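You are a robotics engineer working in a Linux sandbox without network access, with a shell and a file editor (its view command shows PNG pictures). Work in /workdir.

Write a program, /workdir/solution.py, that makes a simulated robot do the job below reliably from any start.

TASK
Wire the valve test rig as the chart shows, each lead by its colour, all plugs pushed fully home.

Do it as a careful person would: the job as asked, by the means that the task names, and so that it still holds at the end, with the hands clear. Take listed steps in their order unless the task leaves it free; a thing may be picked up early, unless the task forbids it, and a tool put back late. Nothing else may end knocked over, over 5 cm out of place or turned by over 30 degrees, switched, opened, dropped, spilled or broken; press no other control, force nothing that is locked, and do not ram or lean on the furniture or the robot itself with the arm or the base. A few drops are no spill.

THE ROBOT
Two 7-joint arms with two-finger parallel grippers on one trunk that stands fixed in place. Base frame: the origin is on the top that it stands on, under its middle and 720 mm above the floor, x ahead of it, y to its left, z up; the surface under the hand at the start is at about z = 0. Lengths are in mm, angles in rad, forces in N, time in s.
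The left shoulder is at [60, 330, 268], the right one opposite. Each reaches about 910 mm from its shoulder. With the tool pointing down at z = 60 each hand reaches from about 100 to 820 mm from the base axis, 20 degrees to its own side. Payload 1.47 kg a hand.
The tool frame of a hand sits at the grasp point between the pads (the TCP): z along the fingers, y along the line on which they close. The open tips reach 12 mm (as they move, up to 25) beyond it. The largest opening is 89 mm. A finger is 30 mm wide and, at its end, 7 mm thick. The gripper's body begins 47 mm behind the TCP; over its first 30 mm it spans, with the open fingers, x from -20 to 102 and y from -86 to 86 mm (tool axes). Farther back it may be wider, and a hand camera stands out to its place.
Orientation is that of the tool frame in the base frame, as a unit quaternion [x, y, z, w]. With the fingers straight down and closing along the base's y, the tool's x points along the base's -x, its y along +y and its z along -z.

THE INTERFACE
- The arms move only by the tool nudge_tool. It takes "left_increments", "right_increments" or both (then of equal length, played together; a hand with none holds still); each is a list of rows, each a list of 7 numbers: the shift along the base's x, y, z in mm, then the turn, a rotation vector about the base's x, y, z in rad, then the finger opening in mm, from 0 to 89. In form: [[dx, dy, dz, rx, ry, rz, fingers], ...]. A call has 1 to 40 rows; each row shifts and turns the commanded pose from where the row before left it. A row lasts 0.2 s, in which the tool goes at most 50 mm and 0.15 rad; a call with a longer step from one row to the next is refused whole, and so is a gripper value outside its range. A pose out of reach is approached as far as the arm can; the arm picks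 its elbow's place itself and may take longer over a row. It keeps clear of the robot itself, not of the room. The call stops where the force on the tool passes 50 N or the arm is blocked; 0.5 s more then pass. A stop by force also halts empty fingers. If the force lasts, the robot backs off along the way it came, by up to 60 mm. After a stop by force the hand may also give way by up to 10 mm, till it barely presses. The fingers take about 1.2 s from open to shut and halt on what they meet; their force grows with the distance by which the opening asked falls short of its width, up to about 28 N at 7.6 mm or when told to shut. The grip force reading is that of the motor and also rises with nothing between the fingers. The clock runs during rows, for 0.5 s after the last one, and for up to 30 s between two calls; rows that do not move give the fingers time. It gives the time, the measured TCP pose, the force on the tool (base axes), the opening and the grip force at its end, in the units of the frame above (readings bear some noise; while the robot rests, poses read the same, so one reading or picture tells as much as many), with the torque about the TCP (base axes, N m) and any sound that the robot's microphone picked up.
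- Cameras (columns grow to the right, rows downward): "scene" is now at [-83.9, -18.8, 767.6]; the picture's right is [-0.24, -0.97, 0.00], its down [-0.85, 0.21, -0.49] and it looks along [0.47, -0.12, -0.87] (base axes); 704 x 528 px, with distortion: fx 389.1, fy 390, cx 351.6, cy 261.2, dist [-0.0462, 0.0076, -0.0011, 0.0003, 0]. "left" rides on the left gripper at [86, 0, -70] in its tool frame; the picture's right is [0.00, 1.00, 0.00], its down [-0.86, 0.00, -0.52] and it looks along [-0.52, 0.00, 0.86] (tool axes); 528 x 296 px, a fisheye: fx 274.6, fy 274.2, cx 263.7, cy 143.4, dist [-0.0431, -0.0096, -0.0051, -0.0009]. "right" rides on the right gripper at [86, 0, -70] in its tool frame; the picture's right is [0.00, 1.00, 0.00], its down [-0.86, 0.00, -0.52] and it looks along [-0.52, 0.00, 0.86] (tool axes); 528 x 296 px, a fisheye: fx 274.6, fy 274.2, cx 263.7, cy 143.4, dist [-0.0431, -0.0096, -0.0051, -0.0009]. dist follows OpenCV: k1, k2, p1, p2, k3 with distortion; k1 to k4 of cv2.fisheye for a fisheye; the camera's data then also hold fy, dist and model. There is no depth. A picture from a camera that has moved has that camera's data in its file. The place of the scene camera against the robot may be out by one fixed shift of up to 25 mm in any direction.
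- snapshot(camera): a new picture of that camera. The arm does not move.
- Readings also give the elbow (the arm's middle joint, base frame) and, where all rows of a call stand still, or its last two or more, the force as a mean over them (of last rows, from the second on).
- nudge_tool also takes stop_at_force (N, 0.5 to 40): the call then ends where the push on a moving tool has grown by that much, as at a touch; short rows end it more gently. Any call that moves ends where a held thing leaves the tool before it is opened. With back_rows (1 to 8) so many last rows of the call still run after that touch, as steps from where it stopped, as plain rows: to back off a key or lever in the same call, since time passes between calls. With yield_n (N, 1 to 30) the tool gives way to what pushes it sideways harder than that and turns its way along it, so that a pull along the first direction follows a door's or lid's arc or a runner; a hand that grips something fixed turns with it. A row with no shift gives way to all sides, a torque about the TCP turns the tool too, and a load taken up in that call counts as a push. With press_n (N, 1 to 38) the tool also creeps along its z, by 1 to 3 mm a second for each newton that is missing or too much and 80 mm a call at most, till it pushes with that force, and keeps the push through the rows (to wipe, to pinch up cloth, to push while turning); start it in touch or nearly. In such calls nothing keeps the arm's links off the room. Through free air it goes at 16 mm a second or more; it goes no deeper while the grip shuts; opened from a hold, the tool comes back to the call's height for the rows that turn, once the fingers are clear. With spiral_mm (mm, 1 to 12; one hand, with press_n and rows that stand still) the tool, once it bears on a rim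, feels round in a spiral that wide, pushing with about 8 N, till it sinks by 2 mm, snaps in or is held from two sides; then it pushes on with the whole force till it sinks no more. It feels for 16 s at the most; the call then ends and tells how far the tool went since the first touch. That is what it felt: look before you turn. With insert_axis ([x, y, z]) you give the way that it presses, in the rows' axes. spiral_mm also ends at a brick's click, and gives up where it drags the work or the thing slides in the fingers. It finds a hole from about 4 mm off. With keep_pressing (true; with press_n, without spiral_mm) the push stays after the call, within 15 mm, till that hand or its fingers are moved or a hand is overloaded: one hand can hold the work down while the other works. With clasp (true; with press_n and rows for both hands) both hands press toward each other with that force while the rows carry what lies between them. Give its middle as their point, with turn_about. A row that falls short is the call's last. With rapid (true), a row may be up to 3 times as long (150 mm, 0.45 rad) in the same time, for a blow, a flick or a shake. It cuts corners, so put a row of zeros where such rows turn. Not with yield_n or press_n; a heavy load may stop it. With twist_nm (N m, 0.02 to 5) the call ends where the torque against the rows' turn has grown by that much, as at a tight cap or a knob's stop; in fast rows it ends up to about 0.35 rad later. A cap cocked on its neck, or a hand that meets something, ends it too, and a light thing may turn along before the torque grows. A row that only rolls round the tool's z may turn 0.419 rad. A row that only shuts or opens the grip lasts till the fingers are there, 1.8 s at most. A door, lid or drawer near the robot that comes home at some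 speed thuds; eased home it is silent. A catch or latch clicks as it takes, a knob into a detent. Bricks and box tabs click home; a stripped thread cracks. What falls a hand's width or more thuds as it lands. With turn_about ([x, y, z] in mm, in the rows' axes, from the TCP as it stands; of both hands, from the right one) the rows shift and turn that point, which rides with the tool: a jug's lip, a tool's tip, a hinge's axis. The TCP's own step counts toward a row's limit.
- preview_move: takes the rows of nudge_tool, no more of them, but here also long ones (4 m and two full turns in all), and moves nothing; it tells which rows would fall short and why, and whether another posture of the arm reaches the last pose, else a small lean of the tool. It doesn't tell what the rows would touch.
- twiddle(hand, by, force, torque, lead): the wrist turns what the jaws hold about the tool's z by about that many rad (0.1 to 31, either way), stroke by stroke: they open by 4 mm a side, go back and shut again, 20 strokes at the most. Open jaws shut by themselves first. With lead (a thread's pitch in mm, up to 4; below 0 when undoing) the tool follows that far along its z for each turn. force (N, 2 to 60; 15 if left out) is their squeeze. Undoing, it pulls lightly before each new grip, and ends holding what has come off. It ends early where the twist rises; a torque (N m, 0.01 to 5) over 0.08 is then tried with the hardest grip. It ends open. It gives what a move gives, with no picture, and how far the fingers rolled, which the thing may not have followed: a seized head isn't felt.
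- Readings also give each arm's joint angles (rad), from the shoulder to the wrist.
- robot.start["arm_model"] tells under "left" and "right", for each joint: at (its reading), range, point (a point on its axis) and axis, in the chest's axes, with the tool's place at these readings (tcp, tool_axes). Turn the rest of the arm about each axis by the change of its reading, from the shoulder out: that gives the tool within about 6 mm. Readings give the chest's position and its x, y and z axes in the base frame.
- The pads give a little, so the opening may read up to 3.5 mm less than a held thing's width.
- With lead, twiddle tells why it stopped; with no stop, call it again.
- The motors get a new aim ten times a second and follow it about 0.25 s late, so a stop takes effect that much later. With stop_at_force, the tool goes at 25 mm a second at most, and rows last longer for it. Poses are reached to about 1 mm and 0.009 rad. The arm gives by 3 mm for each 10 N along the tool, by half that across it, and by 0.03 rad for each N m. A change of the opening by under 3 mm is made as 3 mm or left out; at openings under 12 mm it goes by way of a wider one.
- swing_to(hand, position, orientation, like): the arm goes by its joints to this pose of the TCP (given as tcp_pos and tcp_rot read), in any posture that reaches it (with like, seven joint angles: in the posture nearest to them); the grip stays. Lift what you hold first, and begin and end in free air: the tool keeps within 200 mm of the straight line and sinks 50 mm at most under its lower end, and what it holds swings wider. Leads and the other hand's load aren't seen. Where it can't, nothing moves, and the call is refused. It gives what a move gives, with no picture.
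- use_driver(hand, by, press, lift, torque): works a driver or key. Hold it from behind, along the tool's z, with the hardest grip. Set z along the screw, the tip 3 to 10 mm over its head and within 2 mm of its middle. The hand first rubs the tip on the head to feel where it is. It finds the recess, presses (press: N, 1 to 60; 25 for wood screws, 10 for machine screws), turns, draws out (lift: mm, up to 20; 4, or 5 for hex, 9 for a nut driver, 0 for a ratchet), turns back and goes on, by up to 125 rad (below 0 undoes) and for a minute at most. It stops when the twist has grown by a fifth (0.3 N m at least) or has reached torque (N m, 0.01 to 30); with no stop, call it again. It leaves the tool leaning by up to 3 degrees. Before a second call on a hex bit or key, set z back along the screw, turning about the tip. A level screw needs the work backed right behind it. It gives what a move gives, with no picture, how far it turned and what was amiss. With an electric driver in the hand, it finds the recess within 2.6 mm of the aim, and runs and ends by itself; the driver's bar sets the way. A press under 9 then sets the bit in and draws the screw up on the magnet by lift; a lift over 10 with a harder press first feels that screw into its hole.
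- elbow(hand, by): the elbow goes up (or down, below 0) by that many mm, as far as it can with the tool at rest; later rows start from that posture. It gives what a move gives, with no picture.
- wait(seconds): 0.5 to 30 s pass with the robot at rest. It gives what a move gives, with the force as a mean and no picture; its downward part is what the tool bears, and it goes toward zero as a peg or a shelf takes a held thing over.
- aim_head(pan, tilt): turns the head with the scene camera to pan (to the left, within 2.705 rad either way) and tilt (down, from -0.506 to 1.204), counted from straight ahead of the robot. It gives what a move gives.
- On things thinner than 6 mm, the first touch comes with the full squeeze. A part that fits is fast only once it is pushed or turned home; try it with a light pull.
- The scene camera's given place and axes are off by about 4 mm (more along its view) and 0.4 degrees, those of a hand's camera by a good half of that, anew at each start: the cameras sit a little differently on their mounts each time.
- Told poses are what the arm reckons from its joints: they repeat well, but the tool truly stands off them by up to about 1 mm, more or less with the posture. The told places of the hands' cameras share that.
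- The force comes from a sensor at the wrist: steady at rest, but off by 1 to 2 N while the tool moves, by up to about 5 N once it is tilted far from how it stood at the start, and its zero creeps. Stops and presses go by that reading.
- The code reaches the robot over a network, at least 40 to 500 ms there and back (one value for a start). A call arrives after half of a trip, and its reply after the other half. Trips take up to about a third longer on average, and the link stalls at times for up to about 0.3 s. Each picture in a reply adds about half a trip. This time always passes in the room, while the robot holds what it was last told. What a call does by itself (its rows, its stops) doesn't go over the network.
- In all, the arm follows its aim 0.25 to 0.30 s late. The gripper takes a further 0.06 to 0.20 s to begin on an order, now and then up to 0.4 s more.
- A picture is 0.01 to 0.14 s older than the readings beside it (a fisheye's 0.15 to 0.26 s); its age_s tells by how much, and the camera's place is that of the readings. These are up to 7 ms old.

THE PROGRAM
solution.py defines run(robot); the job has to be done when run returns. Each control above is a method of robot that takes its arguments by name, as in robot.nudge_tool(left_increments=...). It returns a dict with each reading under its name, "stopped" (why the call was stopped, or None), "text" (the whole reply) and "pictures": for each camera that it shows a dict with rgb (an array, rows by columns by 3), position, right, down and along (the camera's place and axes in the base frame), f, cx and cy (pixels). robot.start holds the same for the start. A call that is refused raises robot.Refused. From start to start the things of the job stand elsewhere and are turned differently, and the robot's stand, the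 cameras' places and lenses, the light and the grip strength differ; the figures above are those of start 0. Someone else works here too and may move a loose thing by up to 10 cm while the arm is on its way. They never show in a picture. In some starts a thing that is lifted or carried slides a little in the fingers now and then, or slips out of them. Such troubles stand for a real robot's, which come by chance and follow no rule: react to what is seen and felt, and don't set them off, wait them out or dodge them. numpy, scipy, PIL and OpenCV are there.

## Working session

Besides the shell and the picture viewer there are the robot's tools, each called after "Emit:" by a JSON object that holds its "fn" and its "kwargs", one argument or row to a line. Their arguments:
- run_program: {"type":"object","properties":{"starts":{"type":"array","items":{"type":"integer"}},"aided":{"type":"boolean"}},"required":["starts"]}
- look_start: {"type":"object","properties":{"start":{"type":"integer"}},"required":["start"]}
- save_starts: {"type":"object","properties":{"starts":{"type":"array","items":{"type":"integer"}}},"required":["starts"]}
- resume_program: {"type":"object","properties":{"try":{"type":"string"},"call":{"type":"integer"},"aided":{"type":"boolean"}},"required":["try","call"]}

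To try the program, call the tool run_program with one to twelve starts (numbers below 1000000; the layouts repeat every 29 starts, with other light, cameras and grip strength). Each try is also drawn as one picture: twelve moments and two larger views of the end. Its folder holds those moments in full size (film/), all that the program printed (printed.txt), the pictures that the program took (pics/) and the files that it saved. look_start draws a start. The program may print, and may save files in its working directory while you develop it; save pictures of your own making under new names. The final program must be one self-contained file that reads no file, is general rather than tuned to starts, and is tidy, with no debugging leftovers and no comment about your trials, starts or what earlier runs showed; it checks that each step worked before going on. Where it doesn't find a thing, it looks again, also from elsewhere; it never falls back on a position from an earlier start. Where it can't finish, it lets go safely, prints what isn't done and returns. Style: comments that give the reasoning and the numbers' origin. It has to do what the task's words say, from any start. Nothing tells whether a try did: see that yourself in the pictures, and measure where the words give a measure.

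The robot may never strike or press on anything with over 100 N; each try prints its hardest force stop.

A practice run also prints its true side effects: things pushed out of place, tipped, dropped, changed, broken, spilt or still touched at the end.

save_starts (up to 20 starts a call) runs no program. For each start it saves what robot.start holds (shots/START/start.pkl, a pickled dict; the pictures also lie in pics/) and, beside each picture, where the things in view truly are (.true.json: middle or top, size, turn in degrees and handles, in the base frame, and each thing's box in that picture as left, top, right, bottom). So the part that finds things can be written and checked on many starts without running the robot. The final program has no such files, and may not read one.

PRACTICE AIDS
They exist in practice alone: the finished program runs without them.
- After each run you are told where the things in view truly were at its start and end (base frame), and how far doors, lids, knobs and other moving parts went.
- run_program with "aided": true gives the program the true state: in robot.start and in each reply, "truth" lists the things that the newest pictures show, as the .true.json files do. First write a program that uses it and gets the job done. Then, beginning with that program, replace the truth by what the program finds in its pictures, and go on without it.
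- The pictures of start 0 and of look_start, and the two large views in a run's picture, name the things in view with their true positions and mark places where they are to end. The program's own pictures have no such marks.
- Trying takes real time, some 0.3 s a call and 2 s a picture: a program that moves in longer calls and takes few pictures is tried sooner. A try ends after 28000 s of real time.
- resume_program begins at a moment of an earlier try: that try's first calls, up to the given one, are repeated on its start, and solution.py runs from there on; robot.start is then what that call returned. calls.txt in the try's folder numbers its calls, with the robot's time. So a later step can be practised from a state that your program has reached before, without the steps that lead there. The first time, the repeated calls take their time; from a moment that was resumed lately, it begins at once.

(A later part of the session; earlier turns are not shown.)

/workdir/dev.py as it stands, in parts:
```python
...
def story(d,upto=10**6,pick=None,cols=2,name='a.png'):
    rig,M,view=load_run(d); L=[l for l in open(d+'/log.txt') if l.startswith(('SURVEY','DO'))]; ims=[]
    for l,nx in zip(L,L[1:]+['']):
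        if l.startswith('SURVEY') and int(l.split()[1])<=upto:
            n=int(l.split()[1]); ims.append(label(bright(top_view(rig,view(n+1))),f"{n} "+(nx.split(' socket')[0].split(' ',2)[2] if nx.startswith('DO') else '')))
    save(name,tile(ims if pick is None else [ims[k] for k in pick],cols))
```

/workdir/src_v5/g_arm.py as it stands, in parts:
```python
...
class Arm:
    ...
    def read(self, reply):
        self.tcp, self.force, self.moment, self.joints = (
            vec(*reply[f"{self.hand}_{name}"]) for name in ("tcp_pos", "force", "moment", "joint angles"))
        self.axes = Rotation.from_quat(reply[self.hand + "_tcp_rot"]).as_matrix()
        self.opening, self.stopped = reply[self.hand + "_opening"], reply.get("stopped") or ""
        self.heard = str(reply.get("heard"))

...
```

Emit:
{"fn": "run_program", "kwargs": {
  "starts": [116,117,118,119,121,122,123,124,126,127,128,130]
}}

```text
start 116: the program ran to its end; ended at 1303 s after 783 calls; force stops 0; side effects: none; picture: runs/030_start116/film.png
truly, at the start (base frame, mm): black lead middle [288.0, -375.0, 3.0]; black plug middle [298.0, -186.0, 8.0], turned 7.0 degrees; black plug middle [277.0, -563.0, 8.0], turned 39.0 degrees; black lead middle [202.0, 99.0, 3.0]; black plug middle [197.0, -89.0, 8.0], turned 163.0 degrees; black plug middle [203.0, 288.0, 8.0], turned 171.0 degrees; red lead middle [375.0, 128.0, 3.0]; red plug middle [364.0, -50.0, 7.0], turned 171.0 degrees; red plug middle [384.0, 306.0, 7.0], turned 162.0 degrees; red lead middle [164.0, -257.0, 3.0]; red plug middle [160.0, -78.0, 7.0], turned 56.0 degrees; red plug middle [166.0, -435.0, 7.0], turned 41.0 degrees; teal lead middle [291.0, 119.0, 3.0]; teal plug middle [268.0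, -60.0, 7.0], turned 11.0 degrees; teal plug middle [313.0, 298.0, 7.0], turned 167.0 degrees; yellow lead middle [363.0, -415.0, 3.0]
truly, at the end (base frame, mm): black lead middle [320.0, -294.0, 23.0]; black plug middle [419.0, -205.0, 40.0], turned -86.0 degrees; black plug middle [419.0, -365.0, 40.0], turned -91.0 degrees; black lead middle [325.0, -9.0, 35.0]; black plug middle [419.0, -115.0, 40.0], turned -93.0 degrees; black plug middle [419.0, 90.0, 40.0], turned -88.0 degrees; red lead middle [314.0, 25.0, 22.0]; red plug middle [409.0, -25.0, 40.0], turned -95.0 degrees; red plug middle [409.0, 45.0, 40.0], turned -89.0 degrees; red lead middle [319.0, -249.0, 26.0]; red plug middle [409.0, -160.0, 40.0], turned -83.0 degrees; red plug middle [409.0, -320.0, 40.0], turned -91.0 degrees; teal lead middle [339.0, 54.0, 27.0]; teal plug middle [411.0, -70.0, 40.0], turned -95.0 degrees; teal plug middle [411.0, 177.0, 40.0], turned -89.0 degrees; yellow lead middle [327.0, -357.0, 23.0]
All twelve plugs are home.

start 117: the program ran to its end; ended at 1024 s after 852 calls; force stops 0; side effects: none; picture: runs/030_start117/film.png
truly, at the start (base frame, mm): black lead middle [308.0, -315.0, 3.0]; black plug middle [305.0, -127.0, 8.0], turned 10.0 degrees; black plug middle [308.0, -503.0, 8.0], turned 43.0 degrees; black lead middle [137.0, 100.0, 3.0]; black plug middle [81.0, -80.0, 8.0], turned 147.0 degrees; black plug middle [190.0, 281.0, 8.0], turned 155.0 degrees; red lead middle [347.0, 198.0, 3.0]; red plug middle [332.0, 21.0, 7.0], turned 170.0 degrees; red plug middle [359.0, 376.0, 7.0], turned 160.0 degrees; red lead middle [210.0, -243.0, 3.0]; red plug middle [243.0, -68.0, 7.0], turned 44.0 degrees;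 red plug middle [176.0, -418.0, 7.0], turned 30.0 degrees; teal lead middle [235.0, 209.0, 3.0]; teal plug middle [281.0, 34.0, 7.0], turned 33.0 degrees; teal plug middle [187.0, 383.0, 7.0], turned -170.0 degrees; yellow lead middle [394.0, -336.0, 3.0]
truly, at the end (base frame, mm): black lead middle [320.0, -195.0, 23.0]; black plug middle [419.0, -105.0, 40.0], turned -89.0 degrees; black plug middle [419.0, -265.0, 40.0], turned -91.0 degrees; black lead middle [327.0, 84.0, 33.0]; black plug middle [419.0, -15.0, 40.0], turned 90.0 degrees; black plug middle [419.0, 190.0, 40.0], turned 90.0 degrees; red lead middle [314.0, 124.0, 23.0]; red plug middle [409.0, 75.0, 40.0], turned -95.0 degrees; red plug middle [409.0, 145.0, 40.0], turned -89.0 degrees; red lead middle [319.0, -148.0, 26.0]; red plug middle [409.0, -60.0, 40.0], turned -11.0 degrees; red plug middle [409.0, -220.0, 40.0], turned -93.0 degrees; teal lead middle [339.0, 155.0, 27.0]; teal plug middle [411.0, 30.0, 40.0], turned -94.0 degrees; teal plug middle [411.0, 277.0, 40.0], turned -91.0 degrees; yellow lead middle [327.0, -256.0, 23.0]
All twelve plugs are home.

start 118: the program ran to its end; ended at 1086 s after 824 calls; force stops 0; side effects: none; picture: runs/030_start118/film.png
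truly, at the start (base frame, mm): black lead middle [303.0, -408.0, 3.0]; black plug middle [300.0, -219.0, 8.0], turned 11.0 degrees; black plug middle [303.0, -596.0, 8.0], turned 43.0 degrees; black lead middle [165.0, -3.0, 3.0]; black plug middle [114.0, -185.0, 8.0], turned 149.0 degrees; black plug middle [213.0, 179.0, 8.0], turned 156.0 degrees; red lead middle [371.0, 82.0, 3.0]; red plug middle [359.0, -95.0, 7.0], turned 171.0 degrees; red plug middle [380.0, 260.0, 7.0], turned 161.0 degrees; red lead middle [224.0, -388.0, 3.0]; red plug middle [199.0, -211.0, 7.0], turned 63.0 degrees; red plug middle [248.0, -564.0, 7.0], turned 49.0 degrees; teal lead middle [277.0, 83.0, 3.0]; teal plug middle [289.0, -97.0, 7.0], turned 22.0 degrees; teal plug middle [264.0, 263.0, 7.0], turned 179.0 degrees; yellow lead middle [404.0, -437.0, 3.0]
truly, at the end (base frame, mm): black lead middle [320.0, -294.0, 23.0]; black plug middle [419.0, -205.0, 40.0], turned 76.0 degrees; black plug middle [419.0, -365.0, 40.0], turned -92.0 degrees; black lead middle [325.0, -9.0, 35.0]; black plug middle [419.0, -115.0, 40.0], turned -108.0 degrees; black plug middle [419.0, 90.0, 40.0], turned -89.0 degrees; red lead middle [314.0, 25.0, 23.0]; red plug middle [409.0, -25.0, 40.0], turned -92.0 degrees; red plug middle [409.0, 45.0, 40.0], turned -90.0 degrees; red lead middle [319.0, -248.0, 26.0]; red plug middle [409.0, -160.0, 40.0], turned 83.0 degrees; red plug middle [409.0, -320.0, 40.0], turned -91.0 degrees; teal lead middle [339.0, 54.0, 27.0]; teal plug middle [411.0, -70.0, 40.0], turned -101.0 degrees; teal plug middle [411.0, 177.0, 40.0], turned -89.0 degrees; yellow lead middle [329.0, -361.0, 21.0]
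All twelve plugs are home.

start 119: the program ran to its end; ended at 1102 s after 798 calls; force stops 0; side effects: none; picture: runs/030_start119/film.png
truly, at the start (base frame, mm): black lead middle [172.0, -261.0, 3.0]; black plug middle [170.0, -72.0, 8.0], turned 11.0 degrees; black plug middle [173.0, -449.0, 8.0], turned 43.0 degrees; black lead middle [185.0, 112.0, 3.0]; black plug middle [208.0, -75.0, 8.0], turned 171.0 degrees; black plug middle [160.0, 299.0, 8.0], turned 179.0 degrees; red lead middle [363.0, 101.0, 3.0]; red plug middle [379.0, -76.0, 7.0], turned 180.0 degrees; red plug middle [345.0, 278.0, 7.0], turned 170.0 degrees; red lead middle [277.0, -347.0, 3.0]; red plug middle [300.0, -170.0, 7.0], turned 48.0 degrees; red plug middle [253.0, -523.0, 7.0], turned 33.0 degrees; teal lead middle [264.0, 118.0, 3.0]; teal plug middle [297.0, -60.0, 7.0], turned 29.0 degrees; teal plug middle [229.0, 295.0, 7.0], turned -175.0 degrees; yellow lead middle [369.0, -404.0, 3.0]
truly, at the end (base frame, mm): black lead middle [319.0, -294.0, 26.0]; black plug middle [419.0, -205.0, 40.0], turned -69.0 degrees; black plug middle [419.0, -365.0, 40.0], turned -91.0 degrees; black lead middle [326.0, -9.0, 29.0]; black plug middle [419.0, -115.0, 40.0], turned -114.0 degrees; black plug middle [419.0, 90.0, 40.0], turned -90.0 degrees; red lead middle [314.0, 24.0, 22.0]; red plug middle [409.0, -26.0, 40.0], turned -95.0 degrees; red plug middle [409.0, 45.0, 40.0], turned -90.0 degrees; red lead middle [320.0, -249.0, 25.0]; red plug middle [409.0, -160.0, 40.0], turned -85.0 degrees; red plug middle [409.0, -320.0, 40.0], turned -92.0 degrees; teal lead middle [339.0, 54.0, 26.0]; teal plug middle [411.0, -70.0, 40.0],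 turned -93.0 degrees; teal plug middle [411.0, 177.0, 40.0], turned -88.0 degrees; yellow lead middle [327.0, -357.0, 24.0]
All twelve plugs are home.

start 121: the program ran to its end; ended at 1102 s after 884 calls; force stops 0; side effects: none; picture: runs/030_start121/film.png
truly, at the start (base frame, mm): black lead middle [228.0, -205.0, 3.0]; black plug middle [167.0, -27.0, 8.0], turned 28.0 degrees; black plug middle [279.0, -387.0, 8.0], turned 167.0 degrees; black lead middle [254.0, 256.0, 4.0]; black plug middle [254.0, 68.0, 8.0], turned -16.0 degrees; black plug middle [252.0, 444.0, 8.0], turned -180.0 degrees; red lead middle [341.0, 167.0, 3.0]; red plug middle [334.0, -11.0, 7.0], turned 172.0 degrees; red plug middle [347.0, 345.0, 7.0], turned 163.0 degrees; red lead middle [303.0, -350.0, 4.0]; red plug middle [252.0, -180.0, 7.0], turned 18.0 degrees; red plug middle [344.0, -524.0, 7.0], turned -180.0 degrees; teal lead middle [267.0, 114.0, 4.0]; teal plug middle [264.0, -67.0, 7.0], turned 179.0 degrees; teal plug middle [273.0, 294.0, 7.0], turned -18.0 degrees; yellow lead middle [319.0, -306.0, 3.0]
truly, at the end (base frame, mm): black lead middle [319.0, -193.0, 24.0]; black plug middle [419.0, -105.0, 40.0], turned -87.0 degrees; black plug middle [419.0, -265.0, 40.0], turned -90.0 degrees; black lead middle [332.0, 100.0, 32.0]; black plug middle [419.0, -15.0, 40.0], turned 90.0 degrees; black plug middle [419.0, 190.0, 40.0], turned -81.0 degrees; red lead middle [316.0, 126.0, 21.0]; red plug middle [409.0, 75.0, 40.0], turned -102.0 degrees; red plug middle [409.0, 145.0, 40.0], turned -88.0 degrees; red lead middle [318.0, -146.0, 29.0]; red plug middle [409.0, -60.0, 40.0], turned -88.0 degrees; red plug middle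 [409.0, -220.0, 40.0], turned -90.0 degrees; teal lead middle [342.0, 151.0, 33.0]; teal plug middle [411.0, 30.0, 40.0], turned -94.0 degrees; teal plug middle [411.0, 277.0, 40.0], turned -88.0 degrees; yellow lead middle [327.0, -258.0, 23.0]
VALVE B HEAT: no room for the fingers
VALVE A DRIVE: no room for the fingers
LIGHT POWER: no room for the fingers
All twelve plugs are home.

start 122: the program ran to its end; ended at 1326 s after 1080 calls; force stops 0; side effects: none; picture: runs/030_start122/film.png
truly, at the start (base frame, mm): black lead middle [288.0, -317.0, 3.0]; black plug middle [293.0, -128.0, 8.0], turned 8.0 degrees; black plug middle [281.0, -505.0, 8.0], turned 40.0 degrees; black lead middle [182.0, 108.0, 3.0]; black plug middle [165.0, -79.0, 8.0], turned 159.0 degrees; black plug middle [198.0, 296.0, 8.0], turned 166.0 degrees; red lead middle [368.0, 184.0, 3.0]; red plug middle [359.0, 6.0, 7.0], turned 172.0 degrees; red plug middle [375.0, 363.0, 7.0], turned 162.0 degrees; red lead middle [138.0, -171.0, 3.0]; red plug middle [92.0, 1.0, 7.0], turned 70.0 degrees; red plug middle [183.0, -344.0, 7.0], turned 55.0 degrees; teal lead middle [290.0, 202.0, 3.0]; teal plug middle [303.0, 22.0, 7.0], turned 22.0 degrees; teal plug middle [275.0, 382.0, 7.0], turned 179.0 degrees; yellow lead middle [393.0, -308.0, 3.0]
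truly, at the end (base frame, mm): black lead middle [320.0, -194.0, 23.0]; black plug middle [419.0, -106.0, 40.0], turned 86.0 degrees; black plug middle [419.0, -266.0, 40.0], turned -91.0 degrees; black lead middle [325.0, 91.0, 36.0]; black plug middle [419.0, -15.0, 40.0], turned -92.0 degrees; black plug middle [419.0, 189.0, 40.0], turned -90.0 degrees; red lead middle [339.0, 133.0, 19.0]; red plug middle [409.0, 74.0, 40.0], turned 98.0 degrees; red plug middle [409.0, 144.0, 40.0], turned -90.0 degrees; red lead middle [320.0, -148.0, 25.0]; red plug middle [409.0, -60.0, 40.0], turned 90.0 degrees; red plug middle [409.0, -221.0, 40.0], turned 97.0 degrees; teal lead middle [338.0, 153.0, 32.0]; teal plug middle [411.0, 30.0, 40.0], turned 124.0 degrees; teal plug middle [411.0, 277.0, 40.0], turned -90.0 degrees; yellow lead middle [329.0, -261.0, 22.0]
TRIGGER: the left arm was held up
HEAT B: the right arm was held up
HEAT B: the right arm was held up
All twelve plugs are home.

start 123: the program ran to its end; ended at 1044 s after 882 calls; force stops 0; side effects: none; picture: runs/030_start123/film.png
truly, at the start (base frame, mm): black lead middle [247.0, -372.0, 3.0]; black plug middle [225.0, -184.0, 8.0], turned 16.0 degrees; black plug middle [268.0, -559.0, 8.0], turned 49.0 degrees; black lead middle [117.0, 74.0, 3.0]; black plug middle [99.0, -113.0, 8.0], turned 159.0 degrees; black plug middle [133.0, 262.0, 8.0], turned 166.0 degrees; red lead middle [327.0, 49.0, 3.0]; red plug middle [319.0, -129.0, 7.0], turned 172.0 degrees; red plug middle [333.0, 227.0, 7.0], turned 163.0 degrees; red lead middle [196.0, -249.0, 3.0]; red plug middle [213.0, -72.0, 7.0], turned 48.0 degrees; red plug middle [178.0, -427.0, 7.0],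 turned 35.0 degrees; teal lead middle [196.0, 25.0, 3.0]; teal plug middle [141.0, -148.0, 7.0], turned 0.0 degrees; teal plug middle [250.0, 197.0, 7.0], turned 157.0 degrees; yellow lead middle [286.0, -267.0, 3.0]
truly, at the end (base frame, mm): black lead middle [270.0, -294.0, 23.0]; black plug middle [369.0, -205.0, 40.0], turned -88.0 degrees; black plug middle [369.0, -365.0, 40.0], turned -90.0 degrees; black lead middle [276.0, -9.0, 29.0]; black plug middle [369.0, -115.0, 40.0], turned -92.0 degrees; black plug middle [369.0, 90.0, 40.0], turned -89.0 degrees; red lead middle [265.0, 26.0, 22.0]; red plug middle [359.0, -25.0, 40.0], turned -95.0 degrees; red plug middle [359.0, 45.0, 40.0], turned -87.0 degrees; red lead middle [269.0, -248.0, 26.0]; red plug middle [359.0, -160.0, 40.0], turned -77.0 degrees; red plug middle [359.0, -320.0, 40.0], turned -93.0 degrees; teal lead middle [290.0, 54.0, 26.0]; teal plug middle [361.0, -70.0, 40.0], turned -168.0 degrees; teal plug middle [361.0, 177.0, 40.0], turned -87.0 degrees; yellow lead middle [298.0, -343.0, 28.0]
DRIVE B: no room for the fingers
All twelve plugs are home.

start 124: the program ran to its end; ended at 1383 s after 1109 calls; force stops 0; side effects: none; picture: runs/030_start124/film.png
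truly, at the start (base frame, mm): black lead middle [292.0, -414.0, 3.0]; black plug middle [278.0, -226.0, 8.0], turned 14.0 degrees; black plug middle [304.0, -602.0, 8.0], turned 46.0 degrees; black lead middle [226.0, 119.0, 3.0]; black plug middle [227.0, -69.0, 8.0], turned 165.0 degrees; black plug middle [223.0, 308.0, 8.0], turned 172.0 degrees; red lead middle [375.0, 151.0, 3.0]; red plug middle [354.0, -25.0, 7.0], turned 167.0 degrees; red plug middle [393.0, 329.0, 7.0], turned 158.0 degrees; red lead middle [200.0, -375.0, 3.0]; red plug middle [146.0, -205.0, 7.0], turned 73.0 degrees; red plug middle [253.0, -545.0, 7.0], turned 58.0 degrees; teal lead middle [333.0, 29.0, 3.0]; teal plug middle [281.0, -144.0, 7.0], turned 148.0 degrees; teal plug middle [383.0, 202.0, 7.0], turned -46.0 degrees; yellow lead middle [382.0, -375.0, 3.0]
truly, at the end (base frame, mm): black lead middle [320.0, -294.0, 23.0]; black plug middle [419.0, -205.0, 40.0], turned -82.0 degrees; black plug middle [419.0, -365.0, 40.0], turned -92.0 degrees; black lead middle [325.0, -9.0, 34.0]; black plug middle [419.0, -115.0, 40.0], turned 92.0 degrees; black plug middle [419.0, 90.0, 40.0], turned -88.0 degrees; red lead middle [316.0, 28.0, 21.0]; red plug middle [409.0, -26.0, 40.0], turned -138.0 degrees; red plug middle [409.0, 45.0, 40.0], turned -88.0 degrees; red lead middle [319.0, -248.0, 25.0]; red plug middle [409.0, -160.0, 40.0], turned 76.0 degrees; red plug middle [409.0, -320.0, 40.0], turned -92.0 degrees; teal lead middle [339.0, 54.0, 28.0]; teal plug middle [411.0, -70.0, 40.0], turned -93.0 degrees; teal plug middle [411.0, 177.0, 40.0], turned -88.0 degrees; yellow lead middle [327.0, -357.0, 23.0]
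HEAT A: no room for the fingers
All twelve plugs are home.

start 126: the program ran to its end; ended at 3881 s after 2941 calls; force stops 0; side effects: none; picture: runs/030_start126/film.png
truly, at the start (base frame, mm): black lead middle [271.0, -510.0, 3.0]; black plug middle [233.0, -326.0, 8.0], turned 21.0 degrees; black plug middle [308.0, -695.0, 8.0], turned 54.0 degrees; black lead middle [151.0, 98.0, 3.0]; black plug middle [145.0, -90.0, 8.0], turned 163.0 degrees; black plug middle [154.0, 287.0, 8.0], turned 170.0 degrees; red lead middle [287.0, 99.0, 3.0]; red plug middle [286.0, -79.0, 7.0], turned 174.0 degrees; red plug middle [286.0, 278.0, 7.0], turned 165.0 degrees; red lead middle [177.0, -381.0, 4.0]; red plug middle [222.0, -208.0, 7.0], turned 165.0 degrees; red plug middle [136.0, -554.0, 7.0], turned -14.0 degrees; teal lead middle [205.0, 64.0, 3.0]; teal plug middle [215.0, -117.0, 7.0], turned 21.0 degrees; teal plug middle [193.0, 244.0, 7.0], turned 178.0 degrees; yellow lead middle [173.0, -378.0, 3.0]
truly, at the end (base frame, mm): black lead middle [223.0, -346.0, 21.0]; black plug middle [319.0, -255.0, 40.0], turned -78.0 degrees; black plug middle [319.0, -415.0, 40.0], turned -92.0 degrees; black lead middle [227.0, -60.0, 24.0]; black plug middle [319.0, -165.0, 40.0], turned -100.0 degrees; black plug middle [319.0, 40.0, 40.0], turned -89.0 degrees; red lead middle [216.0, -20.0, 20.0]; red plug middle [309.0, -76.0, 40.0], turned -93.0 degrees; red plug middle [308.0, -5.0, 39.0], turned 73.0 degrees; red lead middle [221.0, -297.0, 21.0]; red plug middle [308.0, -211.0, 40.0], turned -85.0 degrees; red plug middle [309.0, -370.0, 40.0], turned -91.0 degrees; teal lead middle [237.0, 3.0, 33.0]; teal plug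 middle [311.0, -120.0, 40.0], turned 90.0 degrees; teal plug middle [311.0, 127.0, 40.0], turned 90.0 degrees; yellow lead middle [207.0, -546.0, 29.0]
HEAT A: no room for the fingers
TRIGGER: the right arm was held up
TRIGGER: the right arm was held up
LIGHT: no room for the fingers
HEAT B: the lead is not where it was seen
HEAT B: the lead is not where it was seen
HEAT A: a finger came down on something
LIGHT: the lead is not where it was seen
VALVE B HEAT: no room for the fingers
VALVE A DRIVE: no room for the fingers
VALVE B HEAT: no room for the fingers
HEAT A: no room for the fingers
TRIGGER: no room for the fingers
LIGHT: no room for the fingers
LIGHT: the lead snagged
HEAT A: no room for the fingers
HEAT A: no room for the fingers
HEAT B: no room for the fingers
VALVE B HEAT: no room for the fingers
LIGHT: no room for the fingers
TRIGGER: the right arm was held up
TRIGGER: no room for the fingers
TRIGGER: a finger came down on something
TRIGGER: a finger came down on something
TRIGGER: a finger came down on something
TRIGGER: the lead snagged
TRIGGER: the right arm was held up
TRIGGER: the right arm was held up
TRIGGER: no room for the fingers
TRIGGER: the right arm was held up
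TRIGGER: no way on for the right arm
TRIGGER: no room for the fingers
TRIGGER: the lead snagged
TRIGGER: the right arm was held up
TRIGGER: the right arm was held up
TRIGGER: the right arm was held up
TRIGGER: the right arm was held up
TRIGGER: the lead is not where it was seen
TRIGGER: the right arm was held up
TRIGGER: the right arm was held up
TRIGGER: the lead is not where it was seen
TRIGGER: the right arm was held up
Not known to be home: TRIGGER

start 127: the program ran to its end; ended at 3927 s after 2311 calls; force stops 0; side effects: none; picture: runs/030_start127/film.png
truly, at the start (base frame, mm): black lead middle [241.0, -225.0, 8.0]; black plug middle [288.0, -42.0, 8.0], turned 169.0 degrees; black plug middle [190.0, -405.0, 8.0], turned -16.0 degrees; black lead middle [345.0, 333.0, 3.0]; black plug middle [342.0, 144.0, 8.0], turned 164.0 degrees; black plug middle [346.0, 521.0, 8.0], turned 171.0 degrees; red lead middle [384.0, 261.0, 3.0]; red plug middle [390.0, 83.0, 7.0], turned 177.0 degrees; red plug middle [375.0, 439.0, 7.0], turned 167.0 degrees; red lead middle [274.0, -116.0, 3.0]; red plug middle [336.0, 51.0, 7.0], turned 113.0 degrees; red plug middle [210.0, -283.0, 7.0], turned -18.0 degrees; teal lead middle [277.0, 262.0, 3.0]; teal plug middle [268.0, 82.0, 7.0], turned 15.0 degrees; teal plug middle [284.0, 442.0, 7.0], turned 172.0 degrees; yellow lead middle [397.0, -276.0, 3.0]
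truly, at the end (base frame, mm): black lead middle [319.0, -128.0, 29.0]; black plug middle [419.0, -55.0, 40.0], turned 91.0 degrees; black plug middle [419.0, -215.0, 40.0], turned 90.0 degrees; black lead middle [298.0, 204.0, 14.0]; black plug middle [367.0, 171.0, 8.0], turned 78.0 degrees; black plug middle [419.0, 240.0, 40.0], turned 87.0 degrees; red lead middle [334.0, 170.0, 27.0]; red plug middle [409.0, 125.0, 40.0], turned 94.0 degrees; red plug middle [409.0, 195.0, 40.0], turned 90.0 degrees; red lead middle [320.0, -98.0, 24.0]; red plug middle [409.0, -10.0, 40.0], turned -84.0 degrees; red plug middle [409.0, -170.0, 40.0], turned -92.0 degrees; teal lead middle [346.0, 194.0, 23.0]; teal plug middle [411.0, 80.0, 40.0], turned 100.0 degrees; teal plug middle [411.0, 327.0, 40.0], turned 71.0 degrees; yellow lead middle [329.0, -213.0, 23.0]
DRIVE B: no room for the fingers
DRIVE A: no room for the fingers
DRIVE A: no room for the fingers
VALVE A HEAT: no room for the fingers
DRIVE A: no room for the fingers
DRIVE A: the fingers did not take hold cleanly
DRIVE A: a finger came down on something
DRIVE A: a finger came down on something
DRIVE A: the fingers did not take hold cleanly
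DRIVE A: the fingers did not take hold cleanly
DRIVE A: a finger came down on something
DRIVE A: no way on for the left arm
DRIVE A: the lead snagged
DRIVE A: the lead snagged
DRIVE A: the plug did not go into its socket
DRIVE A: no room for the fingers
DRIVE A: a finger came down on something
DRIVE A: no room for the fingers
DRIVE A: no room for the fingers
DRIVE A: a finger came down on something
DRIVE A: the lead snagged
DRIVE A: no way on for the left arm
DRIVE A: the lead snagged
DRIVE A: the fingers did not take hold cleanly
DRIVE A: no way on for the left arm
Not known to be home: DRIVE A

start 128: the program ran to its end; ended at 2580 s after 1964 calls; force stops 0; side effects: none; picture: runs/030_start128/film.png
truly, at the start (base frame, mm): black lead middle [313.0, -375.0, 3.0]; black plug middle [318.0, -187.0, 8.0], turned 8.0 degrees; black plug middle [306.0, -563.0, 8.0], turned 41.0 degrees; black lead middle [134.0, 34.0, 3.0]; black plug middle [143.0, -154.0, 8.0], turned 166.0 degrees; black plug middle [123.0, 222.0, 8.0], turned 175.0 degrees; red lead middle [401.0, 139.0, 3.0]; red plug middle [383.0, -38.0, 7.0], turned 169.0 degrees; red plug middle [416.0, 317.0, 7.0], turned 160.0 degrees; red lead middle [188.0, -257.0, 3.0]; red plug middle [222.0, -82.0, 7.0], turned 44.0 degrees; red plug middle [151.0, -432.0, 7.0], turned 29.0 degrees; teal lead middle [300.0, 136.0, 3.0]; teal plug middle [316.0, -44.0, 7.0], turned 23.0 degrees; teal plug middle [283.0, 315.0, 7.0], turned 180.0 degrees; yellow lead middle [269.0, -297.0, 3.0]
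truly, at the end (base frame, mm): black lead middle [324.0, -300.0, 28.0]; black plug middle [419.0, -206.0, 40.0], turned -89.0 degrees; black plug middle [419.0, -366.0, 40.0], turned -90.0 degrees; black lead middle [326.0, -9.0, 30.0]; black plug middle [419.0, -115.0, 40.0], turned 92.0 degrees; black plug middle [419.0, 89.0, 40.0], turned -86.0 degrees; red lead middle [315.0, 26.0, 23.0]; red plug middle [409.0, -26.0, 40.0], turned -91.0 degrees; red plug middle [409.0, 45.0, 40.0], turned -90.0 degrees; red lead middle [318.0, -249.0, 33.0]; red plug middle [409.0, -161.0, 40.0], turned -65.0 degrees; red plug middle [409.0, -321.0, 40.0], turned -92.0 degrees; teal lead middle [339.0, 54.0, 27.0]; teal plug middle [411.0, -70.0, 40.0], turned -104.0 degrees; teal plug middle [411.0, 177.0, 40.0], turned -88.0 degrees; yellow lead middle [330.0, -348.0, 30.0]
HEAT A: the fingers did not take hold cleanly
DRIVE B: no room for the fingers
DRIVE B: no room for the fingers
VALVE B HEAT: a finger came down on something
DRIVE B: no room for the fingers
DRIVE B: a finger came down on something
DRIVE B: no way on for the left arm
DRIVE B: no room for the fingers
DRIVE B: no room for the fingers
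DRIVE B: a finger came down on something
DRIVE B: a finger came down on something
DRIVE B: a finger came down on something
DRIVE B: the lead is not where it was seen
DRIVE B: a finger came down on something
DRIVE B: no room for the fingers
DRIVE B: a finger came down on something
DRIVE B: the lead is not where it was seen
DRIVE B: the lead snagged
DRIVE B: the lead snagged
DRIVE B: no room for the fingers
All twelve plugs are home.

start 130: the program ran to its end; ended at 1066 s after 764 calls; force stops 0; side effects: none; picture: runs/030_start130/film.png
truly, at the start (base frame, mm): black lead middle [233.0, -380.0, 3.0]; black plug middle [187.0, -198.0, 8.0], turned 24.0 degrees; black plug middle [278.0, -563.0, 8.0], turned 55.0 degrees; black lead middle [217.0, 136.0, 3.0]; black plug middle [204.0, -52.0, 8.0], turned 160.0 degrees; black plug middle [228.0, 324.0, 8.0], turned 168.0 degrees; red lead middle [312.0, -6.0, 3.0]; red plug middle [283.0, -182.0, 7.0], turned 168.0 degrees; red plug middle [339.0, 170.0, 7.0], turned 153.0 degrees; red lead middle [261.0, -243.0, 3.0]; red plug middle [258.0, -64.0, 7.0], turned 38.0 degrees; red plug middle [262.0, -421.0, 7.0], turned 24.0 degrees; teal lead middle [359.0, 95.0, 3.0]; teal plug middle [329.0, -84.0, 7.0], turned 10.0 degrees; teal plug middle [386.0, 273.0, 7.0], turned 165.0 degrees; yellow lead middle [345.0, -411.0, 3.0]
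truly, at the end (base frame, mm): black lead middle [320.0, -294.0, 23.0]; black plug middle [419.0, -205.0, 40.0], turned -73.0 degrees; black plug middle [419.0, -365.0, 40.0], turned -91.0 degrees; black lead middle [326.0, -9.0, 29.0]; black plug middle [419.0, -115.0, 40.0], turned -93.0 degrees; black plug middle [419.0, 90.0, 40.0], turned -88.0 degrees; red lead middle [329.0, -51.0, 20.0]; red plug middle [409.0, -160.0, 40.0], turned -106.0 degrees; red plug middle [409.0, 45.0, 40.0], turned -88.0 degrees; red lead middle [357.0, -172.0, 36.0]; red plug middle [408.0, -26.0, 40.0], turned 35.0 degrees; red plug middle [409.0, -320.0, 40.0], turned -91.0 degrees; teal lead middle [338.0, 54.0, 30.0]; teal plug middle [411.0, -70.0, 40.0], turned -92.0 degrees; teal plug middle [411.0, 177.0, 40.0], turned -89.0 degrees; yellow lead middle [327.0, -357.0, 24.0]
LIGHT: no room for the fingers
All twelve plugs are home.
```

```bash
cd /workdir; grep -E "^(DO|PRINT|SURVEY)|False|REFUSED" runs/030_start130/log.txt | sed -E 's/socket \[[^]]*\] aim \[[^]]*\]//; s/  +/ /g' | cut -c1-330 | head -40; python - <<'EOF'
exec(open('dev.py').read())
story('runs/030_start130',pick=range(8))
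EOF
```

```text
SURVEY 34 HEATA:(-166,72,89|0.95) TRIGGER:(-89,-96,93|0.76) DRIVEB:(-234,-70,101|0.79) LIGHT:(-94,58,-99|0.78) DRIVEA:(-221,95,-93|0.78) HEATB:(-140,-44,-96|0.77) VAHEAT:(-86,305,80|0.96) VBHEAT:(-162,-282,-89|0.93) VADRIVE:(-197,451,86|0.84) VBDRIVE:(-148,-416,-76|0.93) LIGHTPOWER:(-39,405,81|0.83) CAMERATRIGGER:(-70,-450,-86|0
DO 39 connect left HEAT A [-166. 63.1 27.1 88.6 10. 0. ]
SURVEY 84 TRIGGER:(-89,-96,93|0.77) DRIVEB:(-234,-70,101|0.78) LIGHT:none DRIVEA:(-219,96,-93|0.79) HEATB:(-140,-44,-96|0.94) VAHEAT:(-86,305,81|0.96) VBHEAT:(-169,-171,-92|0.93) VADRIVE:(-197,449,86|0.85) VBDRIVE:(-149,-416,-76|0.91) LIGHTPOWER:(-39,405,80|0.84) CAMERATRIGGER:(-70,-451,-86|0.80)
DO 89 connect left TRIGGER [ -88.9 -105.2 27.1 92.9 10. 0. ]
SURVEY 132 DRIVEB:(-234,-70,101|0.78) LIGHT:none DRIVEA:(-221,95,-94|0.80) HEATB:(-140,-44,-96|0.94) VAHEAT:(-87,305,81|0.96) VBHEAT:(-169,-171,-93|0.93) VADRIVE:(-197,450,87|0.87) VBDRIVE:(-149,-416,-76|0.93) LIGHTPOWER:(-39,404,81|0.81) CAMERATRIGGER:(-90,-398,-72|0.80)
DO 137 connect left DRIVE B [-232.2 -78.8 27.1 100.7 10. 0. ]
SURVEY 193 LIGHT:none DRIVEA:(-219,96,-93|0.77) HEATB:(-140,-44,-96|0.93) VAHEAT:(-86,305,81|0.96) VBHEAT:(-168,-171,-92|0.94) VADRIVE:(-197,451,86|0.88) VBDRIVE:(-160,-355,-91|0.83) LIGHTPOWER:(-39,404,81|0.83) CAMERATRIGGER:(-90,-399,-71|0.82)
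DO 198 connect right DRIVE A [-218.9 105. 27.1 -92.9 10. 0. ]
SURVEY 253 LIGHT:none HEATB:(-140,-44,-96|0.94) VAHEAT:(-86,305,81|0.95) VBHEAT:(-169,-169,-96|0.91) VADRIVE:(-200,294,107|0.86) VBDRIVE:(-160,-354,-93|0.88) LIGHTPOWER:(-39,405,81|0.84) CAMERATRIGGER:(-90,-399,-71|0.82)
DO 258 connect right HEAT B [-139.4 -35.4 27.1 -95.7 10. 0. ]
SURVEY 301 LIGHT:none VAHEAT:(-95,271,83|0.96) VBHEAT:(-169,-147,-85|0.92) VADRIVE:(-200,292,106|0.85) VBDRIVE:(-160,-355,-92|0.85) LIGHTPOWER:(-39,404,81|0.83) CAMERATRIGGER:(-89,-399,-71|0.83)
DO 306 connect left VALVE A HEAT [-96.3 260.2 27.8 82.9 14. 0. ]
SURVEY 349 LIGHT:(-97,57,-92|0.69) VBHEAT:(-169,-147,-85|0.90) VADRIVE:(-198,281,98|0.86) VBDRIVE:(-160,-355,-93|0.88) LIGHTPOWER:(-39,405,80|0.83) CAMERATRIGGER:(-89,-399,-71|0.83)
DO 354 connect right LIGHT [-96.3 65.9 27.1 -92.1 10. 0. ]
PRINT LIGHT: no room for the fingers
SURVEY 364 LIGHT:(-94,56,-99|0.77) VBHEAT:(-169,-147,-85|0.90) VADRIVE:(-198,280,98|0.84) VBDRIVE:(-160,-354,-91|0.87) LIGHTPOWER:(-39,405,81|0.83) CAMERATRIGGER:(-90,-399,-73|0.77)
DO 369 tow left LIGHT [-65.1 242.7 26.3 110.9 5.7 0. ] [-88.7 411. 26.3 120.6 5.7 0. ]
SURVEY 399 LIGHT:(-80,223,-84|0.80) VBHEAT:(-169,-147,-84|0.90) VADRIVE:(-199,283,98|0.86) VBDRIVE:(-160,-353,-93|0.86) LIGHTPOWER:(1,534,33|0.75) CAMERATRIGGER:(-89,-398,-71|0.75)
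DO 404 connect right LIGHT [-81.3 231.6 27.1 -84.3 10. 0. ]
SURVEY 451 VBHEAT:(-169,-147,-84|0.91) VADRIVE:(-199,283,97|0.84) VBDRIVE:(-160,-355,-92|0.87) LIGHTPOWER:(-93,350,70|0.84) CAMERATRIGGER:(-90,-399,-71|0.81)
DO 456 connect right VALVE B HEAT [-170.4 -138.1 27.1 -84.3 10. 0. ]
SURVEY 500 VADRIVE:(-197,282,97|0.86) VBDRIVE:(-160,-354,-93|0.88) LIGHTPOWER:(-93,350,71|0.85) CAMERATRIGGER:(-90,-398,-69|0.77)
DO 505 connect left VALVE A DRIVE [-196. 273. 27.1 97.1 10. 0. ]
SURVEY 557 VBDRIVE:(-160,-354,-93|0.86) LIGHTPOWER:(-93,350,70|0.85) CAMERATRIGGER:(-90,-399,-69|0.76)
DO 562 connect right VALVE B DRIVE [-159.8 -343.5 27.8 -92.9 14. 0. ]
SURVEY 618 LIGHTPOWER:(-93,350,70|0.85) CAMERATRIGGER:(-89,-399,-73|0.82)
DO 623 connect left LIGHT POWER [-96.4 341.1 27.1 70. 10. 0. ]
SURVEY 667 CAMERATRIGGER:(-89,-399,-71|0.81)
DO 672 connect right CAMERA TRIGGER [ -92.3 -390. 27.1 -71.4 10. 0. ]
SURVEY 715
PRINT All twelve plugs are home.
```

View /workdir/v/a.png

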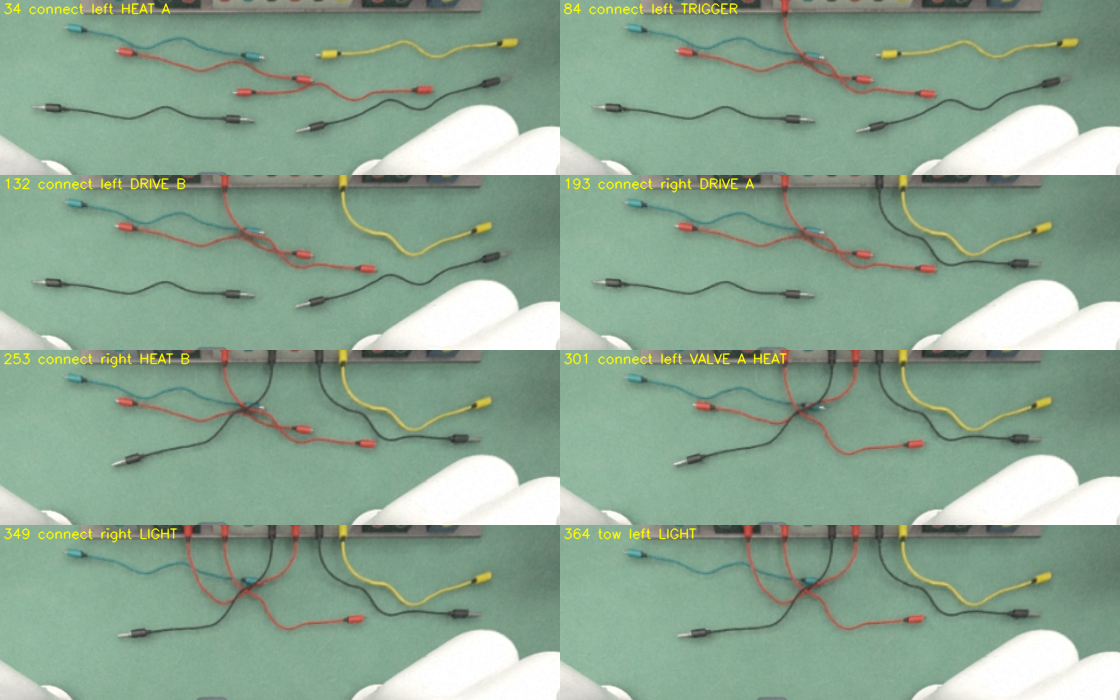

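```bash
cd /workdir && wc -l src/*.py && cat src/f_leads.py
```

```text
  124 src/a_base.py
  174 src/b_cam.py
  110 src/c_rig.py
  187 src/d_plug.py
  131 src/e_plan.py
  167 src/f_leads.py
  112 src/g_arm.py
  611 src/h_job.py
   72 src/z_debug.py
 1688 total


# ------------------------------------------------------------------------------ the leads

# The mat in the rig's frame, as a grid of spots 3 mm apart.
MAT_X, MAT_Y = np.arange(-435, 150, 3), np.arange(-588, 589, 3)
CABLE_SPAN = 305.0          # the tails lie this far apart with the cable still in waves


class End:
    """One end of a row of the chart: a socket, and the plug that belongs in it."""

    def __init__(self, name, at_port):
        self.name, self.at_port = name, at_port
        self.place, self.colour = SOCKETS[name]
        self.mate = None            # the other end of the lead
        self.plug = None            # where the plug was last seen
        self.loose = False          # the latest survey showed it on the table
        self.seated = False
        self.doubtful = False       # it was seated, but does not look so
        self.tugged = False         # a lead has snagged since it was seated
        self.usual_fit = None       # how well it showed in its socket at first
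        self.awkward = False        # it could not be gripped where it lies
        self.tried = []             # the grips with which it was tackled

    @property
    def box(self):
        """The room that the seated plug takes, in the rig's frame."""
        return vec(0, self.place, SOCKET_HEIGHT) + [[-BODY - CONE, -8, -8], [0, 8, 8]]


def seat_fit(rig, views, end):
    """How well some distant views show an end's plug in its socket."""
    centres = rig.socket(end.name) - np.outer(BODY / 2 + np.arange(-4, 5), rig.inward)
    axes = np.tile(rig.inward, (len(centres), 1))
    return np.mean([plug_fit(view, end.colour, centres, axes, 2.3) for view in views], 0).max()


def looks_home(rig, view, end):
    """Whether a close view from behind and above shows the rear of an end's plug within 3 mm of
    where it belongs. A coloured plug is marked there by its cone, a black one by its shoulders."""
    out, aside = grid(np.arange(-6, 16.1, 0.5), np.arange(-2, 3)).T
    rear = rig.socket(end.name) - np.outer(BODY + out, rig.inward) + np.outer(aside, rig.axes[:, 1])
    axes = [rig.inward, unit(np.cross(rig.inward, rear[0] - view.position))]

    def shade(paint, along, half_width):
        return view.shade(paint, rear[:, None] + grid(along, (-half_width, half_width)) @ axes).mean(1)

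    if end.colour == "black":
        fit = shade("black", (-1.5, 0.5, 2.5), 6.5) - shade("black", (-6.5, -8.5, -10.5), 6.5)
    else:
        fit = shade("black", np.arange(-7, 2, 2), 1.5) + (
            shade(end.colour, (7, 11, 15), 3) - shade("black", (6, 8, -13, -15), 1.5) - 1) / 2
    return fit.max() > 0.45 and out[fit.argmax()] <= 3


class Table:
    """What several views show on the mat: the loose plugs and the cables' courses."""

    def __init__(self, rig, views):
        self.rig, self.views = rig, views
        self.spots = rig.to_base(grid(MAT_X, MAT_Y, [CABLE_RADIUS]))
        self.covers, self.traces = {}, {}

    def index(self, points):
        """The numbers of the spots under some points."""
        x, y, _ = np.moveaxis(self.rig.from_base(points), -1, 0)
        return np.ravel_multi_index(np.round([(x - MAT_X[0]) / 3, (y - MAT_Y[0]) / 3]).astype(int),
                                    (len(MAT_X), len(MAT_Y)), mode="clip")

    def sees(self, view, plug):
        return view.shows(plug.centre) and self.rig.in_sight(view, plug.centre[None])[0]

    def plugs(self, colour):
        """The loose plugs of a colour, the surest first. A near view counts for more. A find is
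        doubted where a later, close view shows the place, and on the rig's plate, where the
        sockets look much the same."""
        found = []
        for count, view in enumerate(self.views, 1):
            for plug in find_plugs(view, colour, self.spots):
                if self.rig.gap(plug.centre) < RADIUS[colour] or any(
                        later.pixel_size(plug.centre) < 0.9 and self.sees(later, plug)
                        for later in self.views[count:]):
                    plug.fit -= 0.25
                if plug.fit > 0.3 and self.sees(view, plug):
                    found.append((plug.fit - view.pixel_size(plug.centre) / 15, plug))
        kept = []
        for _, plug in sorted(found, key=lambda entry: -entry[0]):
            if all(np.linalg.norm(plug.centre - other.centre) > (24 if plug.axis @ other.axis > 0.7
                                                                 else 15) for other in kept):
                kept.append(plug)
        return kept

    def cover(self, colour):
        """How surely a lead of this colour lies on each spot."""
        if colour not in self.covers:
            cover = self.covers[colour] = np.zeros(len(self.spots))
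            for view in self.views:
                shade = view.shade(colour + " cable", self.spots)
                hits = np.flatnonzero(shade > np.maximum(cover, 0.1))
                hits = hits[self.rig.in_sight(view, self.spots[hits])]
                cover[hits] = shade[hits]
        return self.covers[colour]

    def tolls(self, plug):
        """For each spot the cheapest way from a plug's tail, as its toll and the spot before.
        A step is nearly free along the plug's colour, and costs its length in mm elsewhere."""
        key = plug.colour, self.index(plug.tail)
        if key not in self.traces:
            toll = 0.03 + ramp(self.cover(plug.colour), 0.6, 0.1)
            index = np.arange(len(toll)).reshape(len(MAT_X), -1)
            a, b = (np.concatenate([part.ravel() for part in parts]) for parts in (
                (index[1:], index[:, 1:], index[1:, 1:], index[1:, :-1]),
                (index[:-1], index[:, :-1], index[:-1, :-1], index[:-1, 1:])))
            length = np.linalg.norm(self.spots[a] - self.spots[b], axis=1)
            graph = sparse.csr_matrix((length * (toll[a] + toll[b]) / 2, (a, b)), (len(toll),) * 2)
            self.traces[key] = csgraph.dijkstra(graph, False, key[1], return_predecessors=True)
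        return self.traces[key]

    def course(self, plug, goal):
        """The cable's likeliest course from a plug's tail to a point."""
        before, course = self.tolls(plug)[1], [self.index(goal)]
        while before[course[-1]] >= 0:
            course.append(before[course[-1]])
        return ndimage.gaussian_filter1d(self.spots[course[::-1]], 2, axis=0, mode="nearest")

    def room(self, plug, course):
        """For each spot the distance to anything but this plug and its cable."""
        def distance(marked):
            return 3 * ndimage.distance_transform_edt(~marked.reshape(len(MAT_X), -1)).ravel()

        own = np.zeros(len(self.spots), bool)
        own[self.index(course)] = True
        apart = np.minimum(distance(own), segment_distance(
            self.spots, plug.tail, plug.centre + 20 * plug.axis) - 6)
        return distance(np.any([(self.cover(colour) > 0.5) & (apart > (12 if colour == plug.colour else 6))
                                for colour in RADIUS], 0))


def match_plugs(table, ends):
    """Tells the loose plugs of one colour to its open ends: by the cables that join them, by
    where each end was last seen, and at first by nearness to the sockets."""
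    wanted = [end for end in ends if not end.seated]
    plugs = table.plugs(ends[0].colour)[:len(wanted) + 1]

    def doubt(choice):
        total, chosen = 0.0, {end: end.plug for end in ends}
        for end, plug in zip(wanted, choice):
            chosen[end] = plug
            if plug is None:
                total += 1.2
                continue
            total += np.linalg.norm(plug.centre - table.rig.socket(end.name)) / 600 - 3 * plug.fit
            if end.plug is not None and end.plug.fit > 0.5:
                total += min(np.linalg.norm(plug.centre - end.plug.centre) / 200, 1.0)
        for a, b in ((chosen[end], chosen[end.mate]) for end in ends if end.at_port):
            if a is not None and b is not None:
                total += min(table.tolls(a)[0][table.index(b.tail)] / 100, 1.2)
                total += 4.0 * (np.linalg.norm(a.tail - b.tail) > CABLE_SPAN + 45)
        return total

    choices = dict.fromkeys(permutations(plugs + [None] * len(wanted), len(wanted)))
    for end, plug in zip(wanted, min(choices, key=doubt)):
        end.loose = plug is not None
        if end.loose:
            end.awkward &= end.plug is not None and np.linalg.norm(plug.centre - end.plug.centre) < 12
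            end.plug = plug
```

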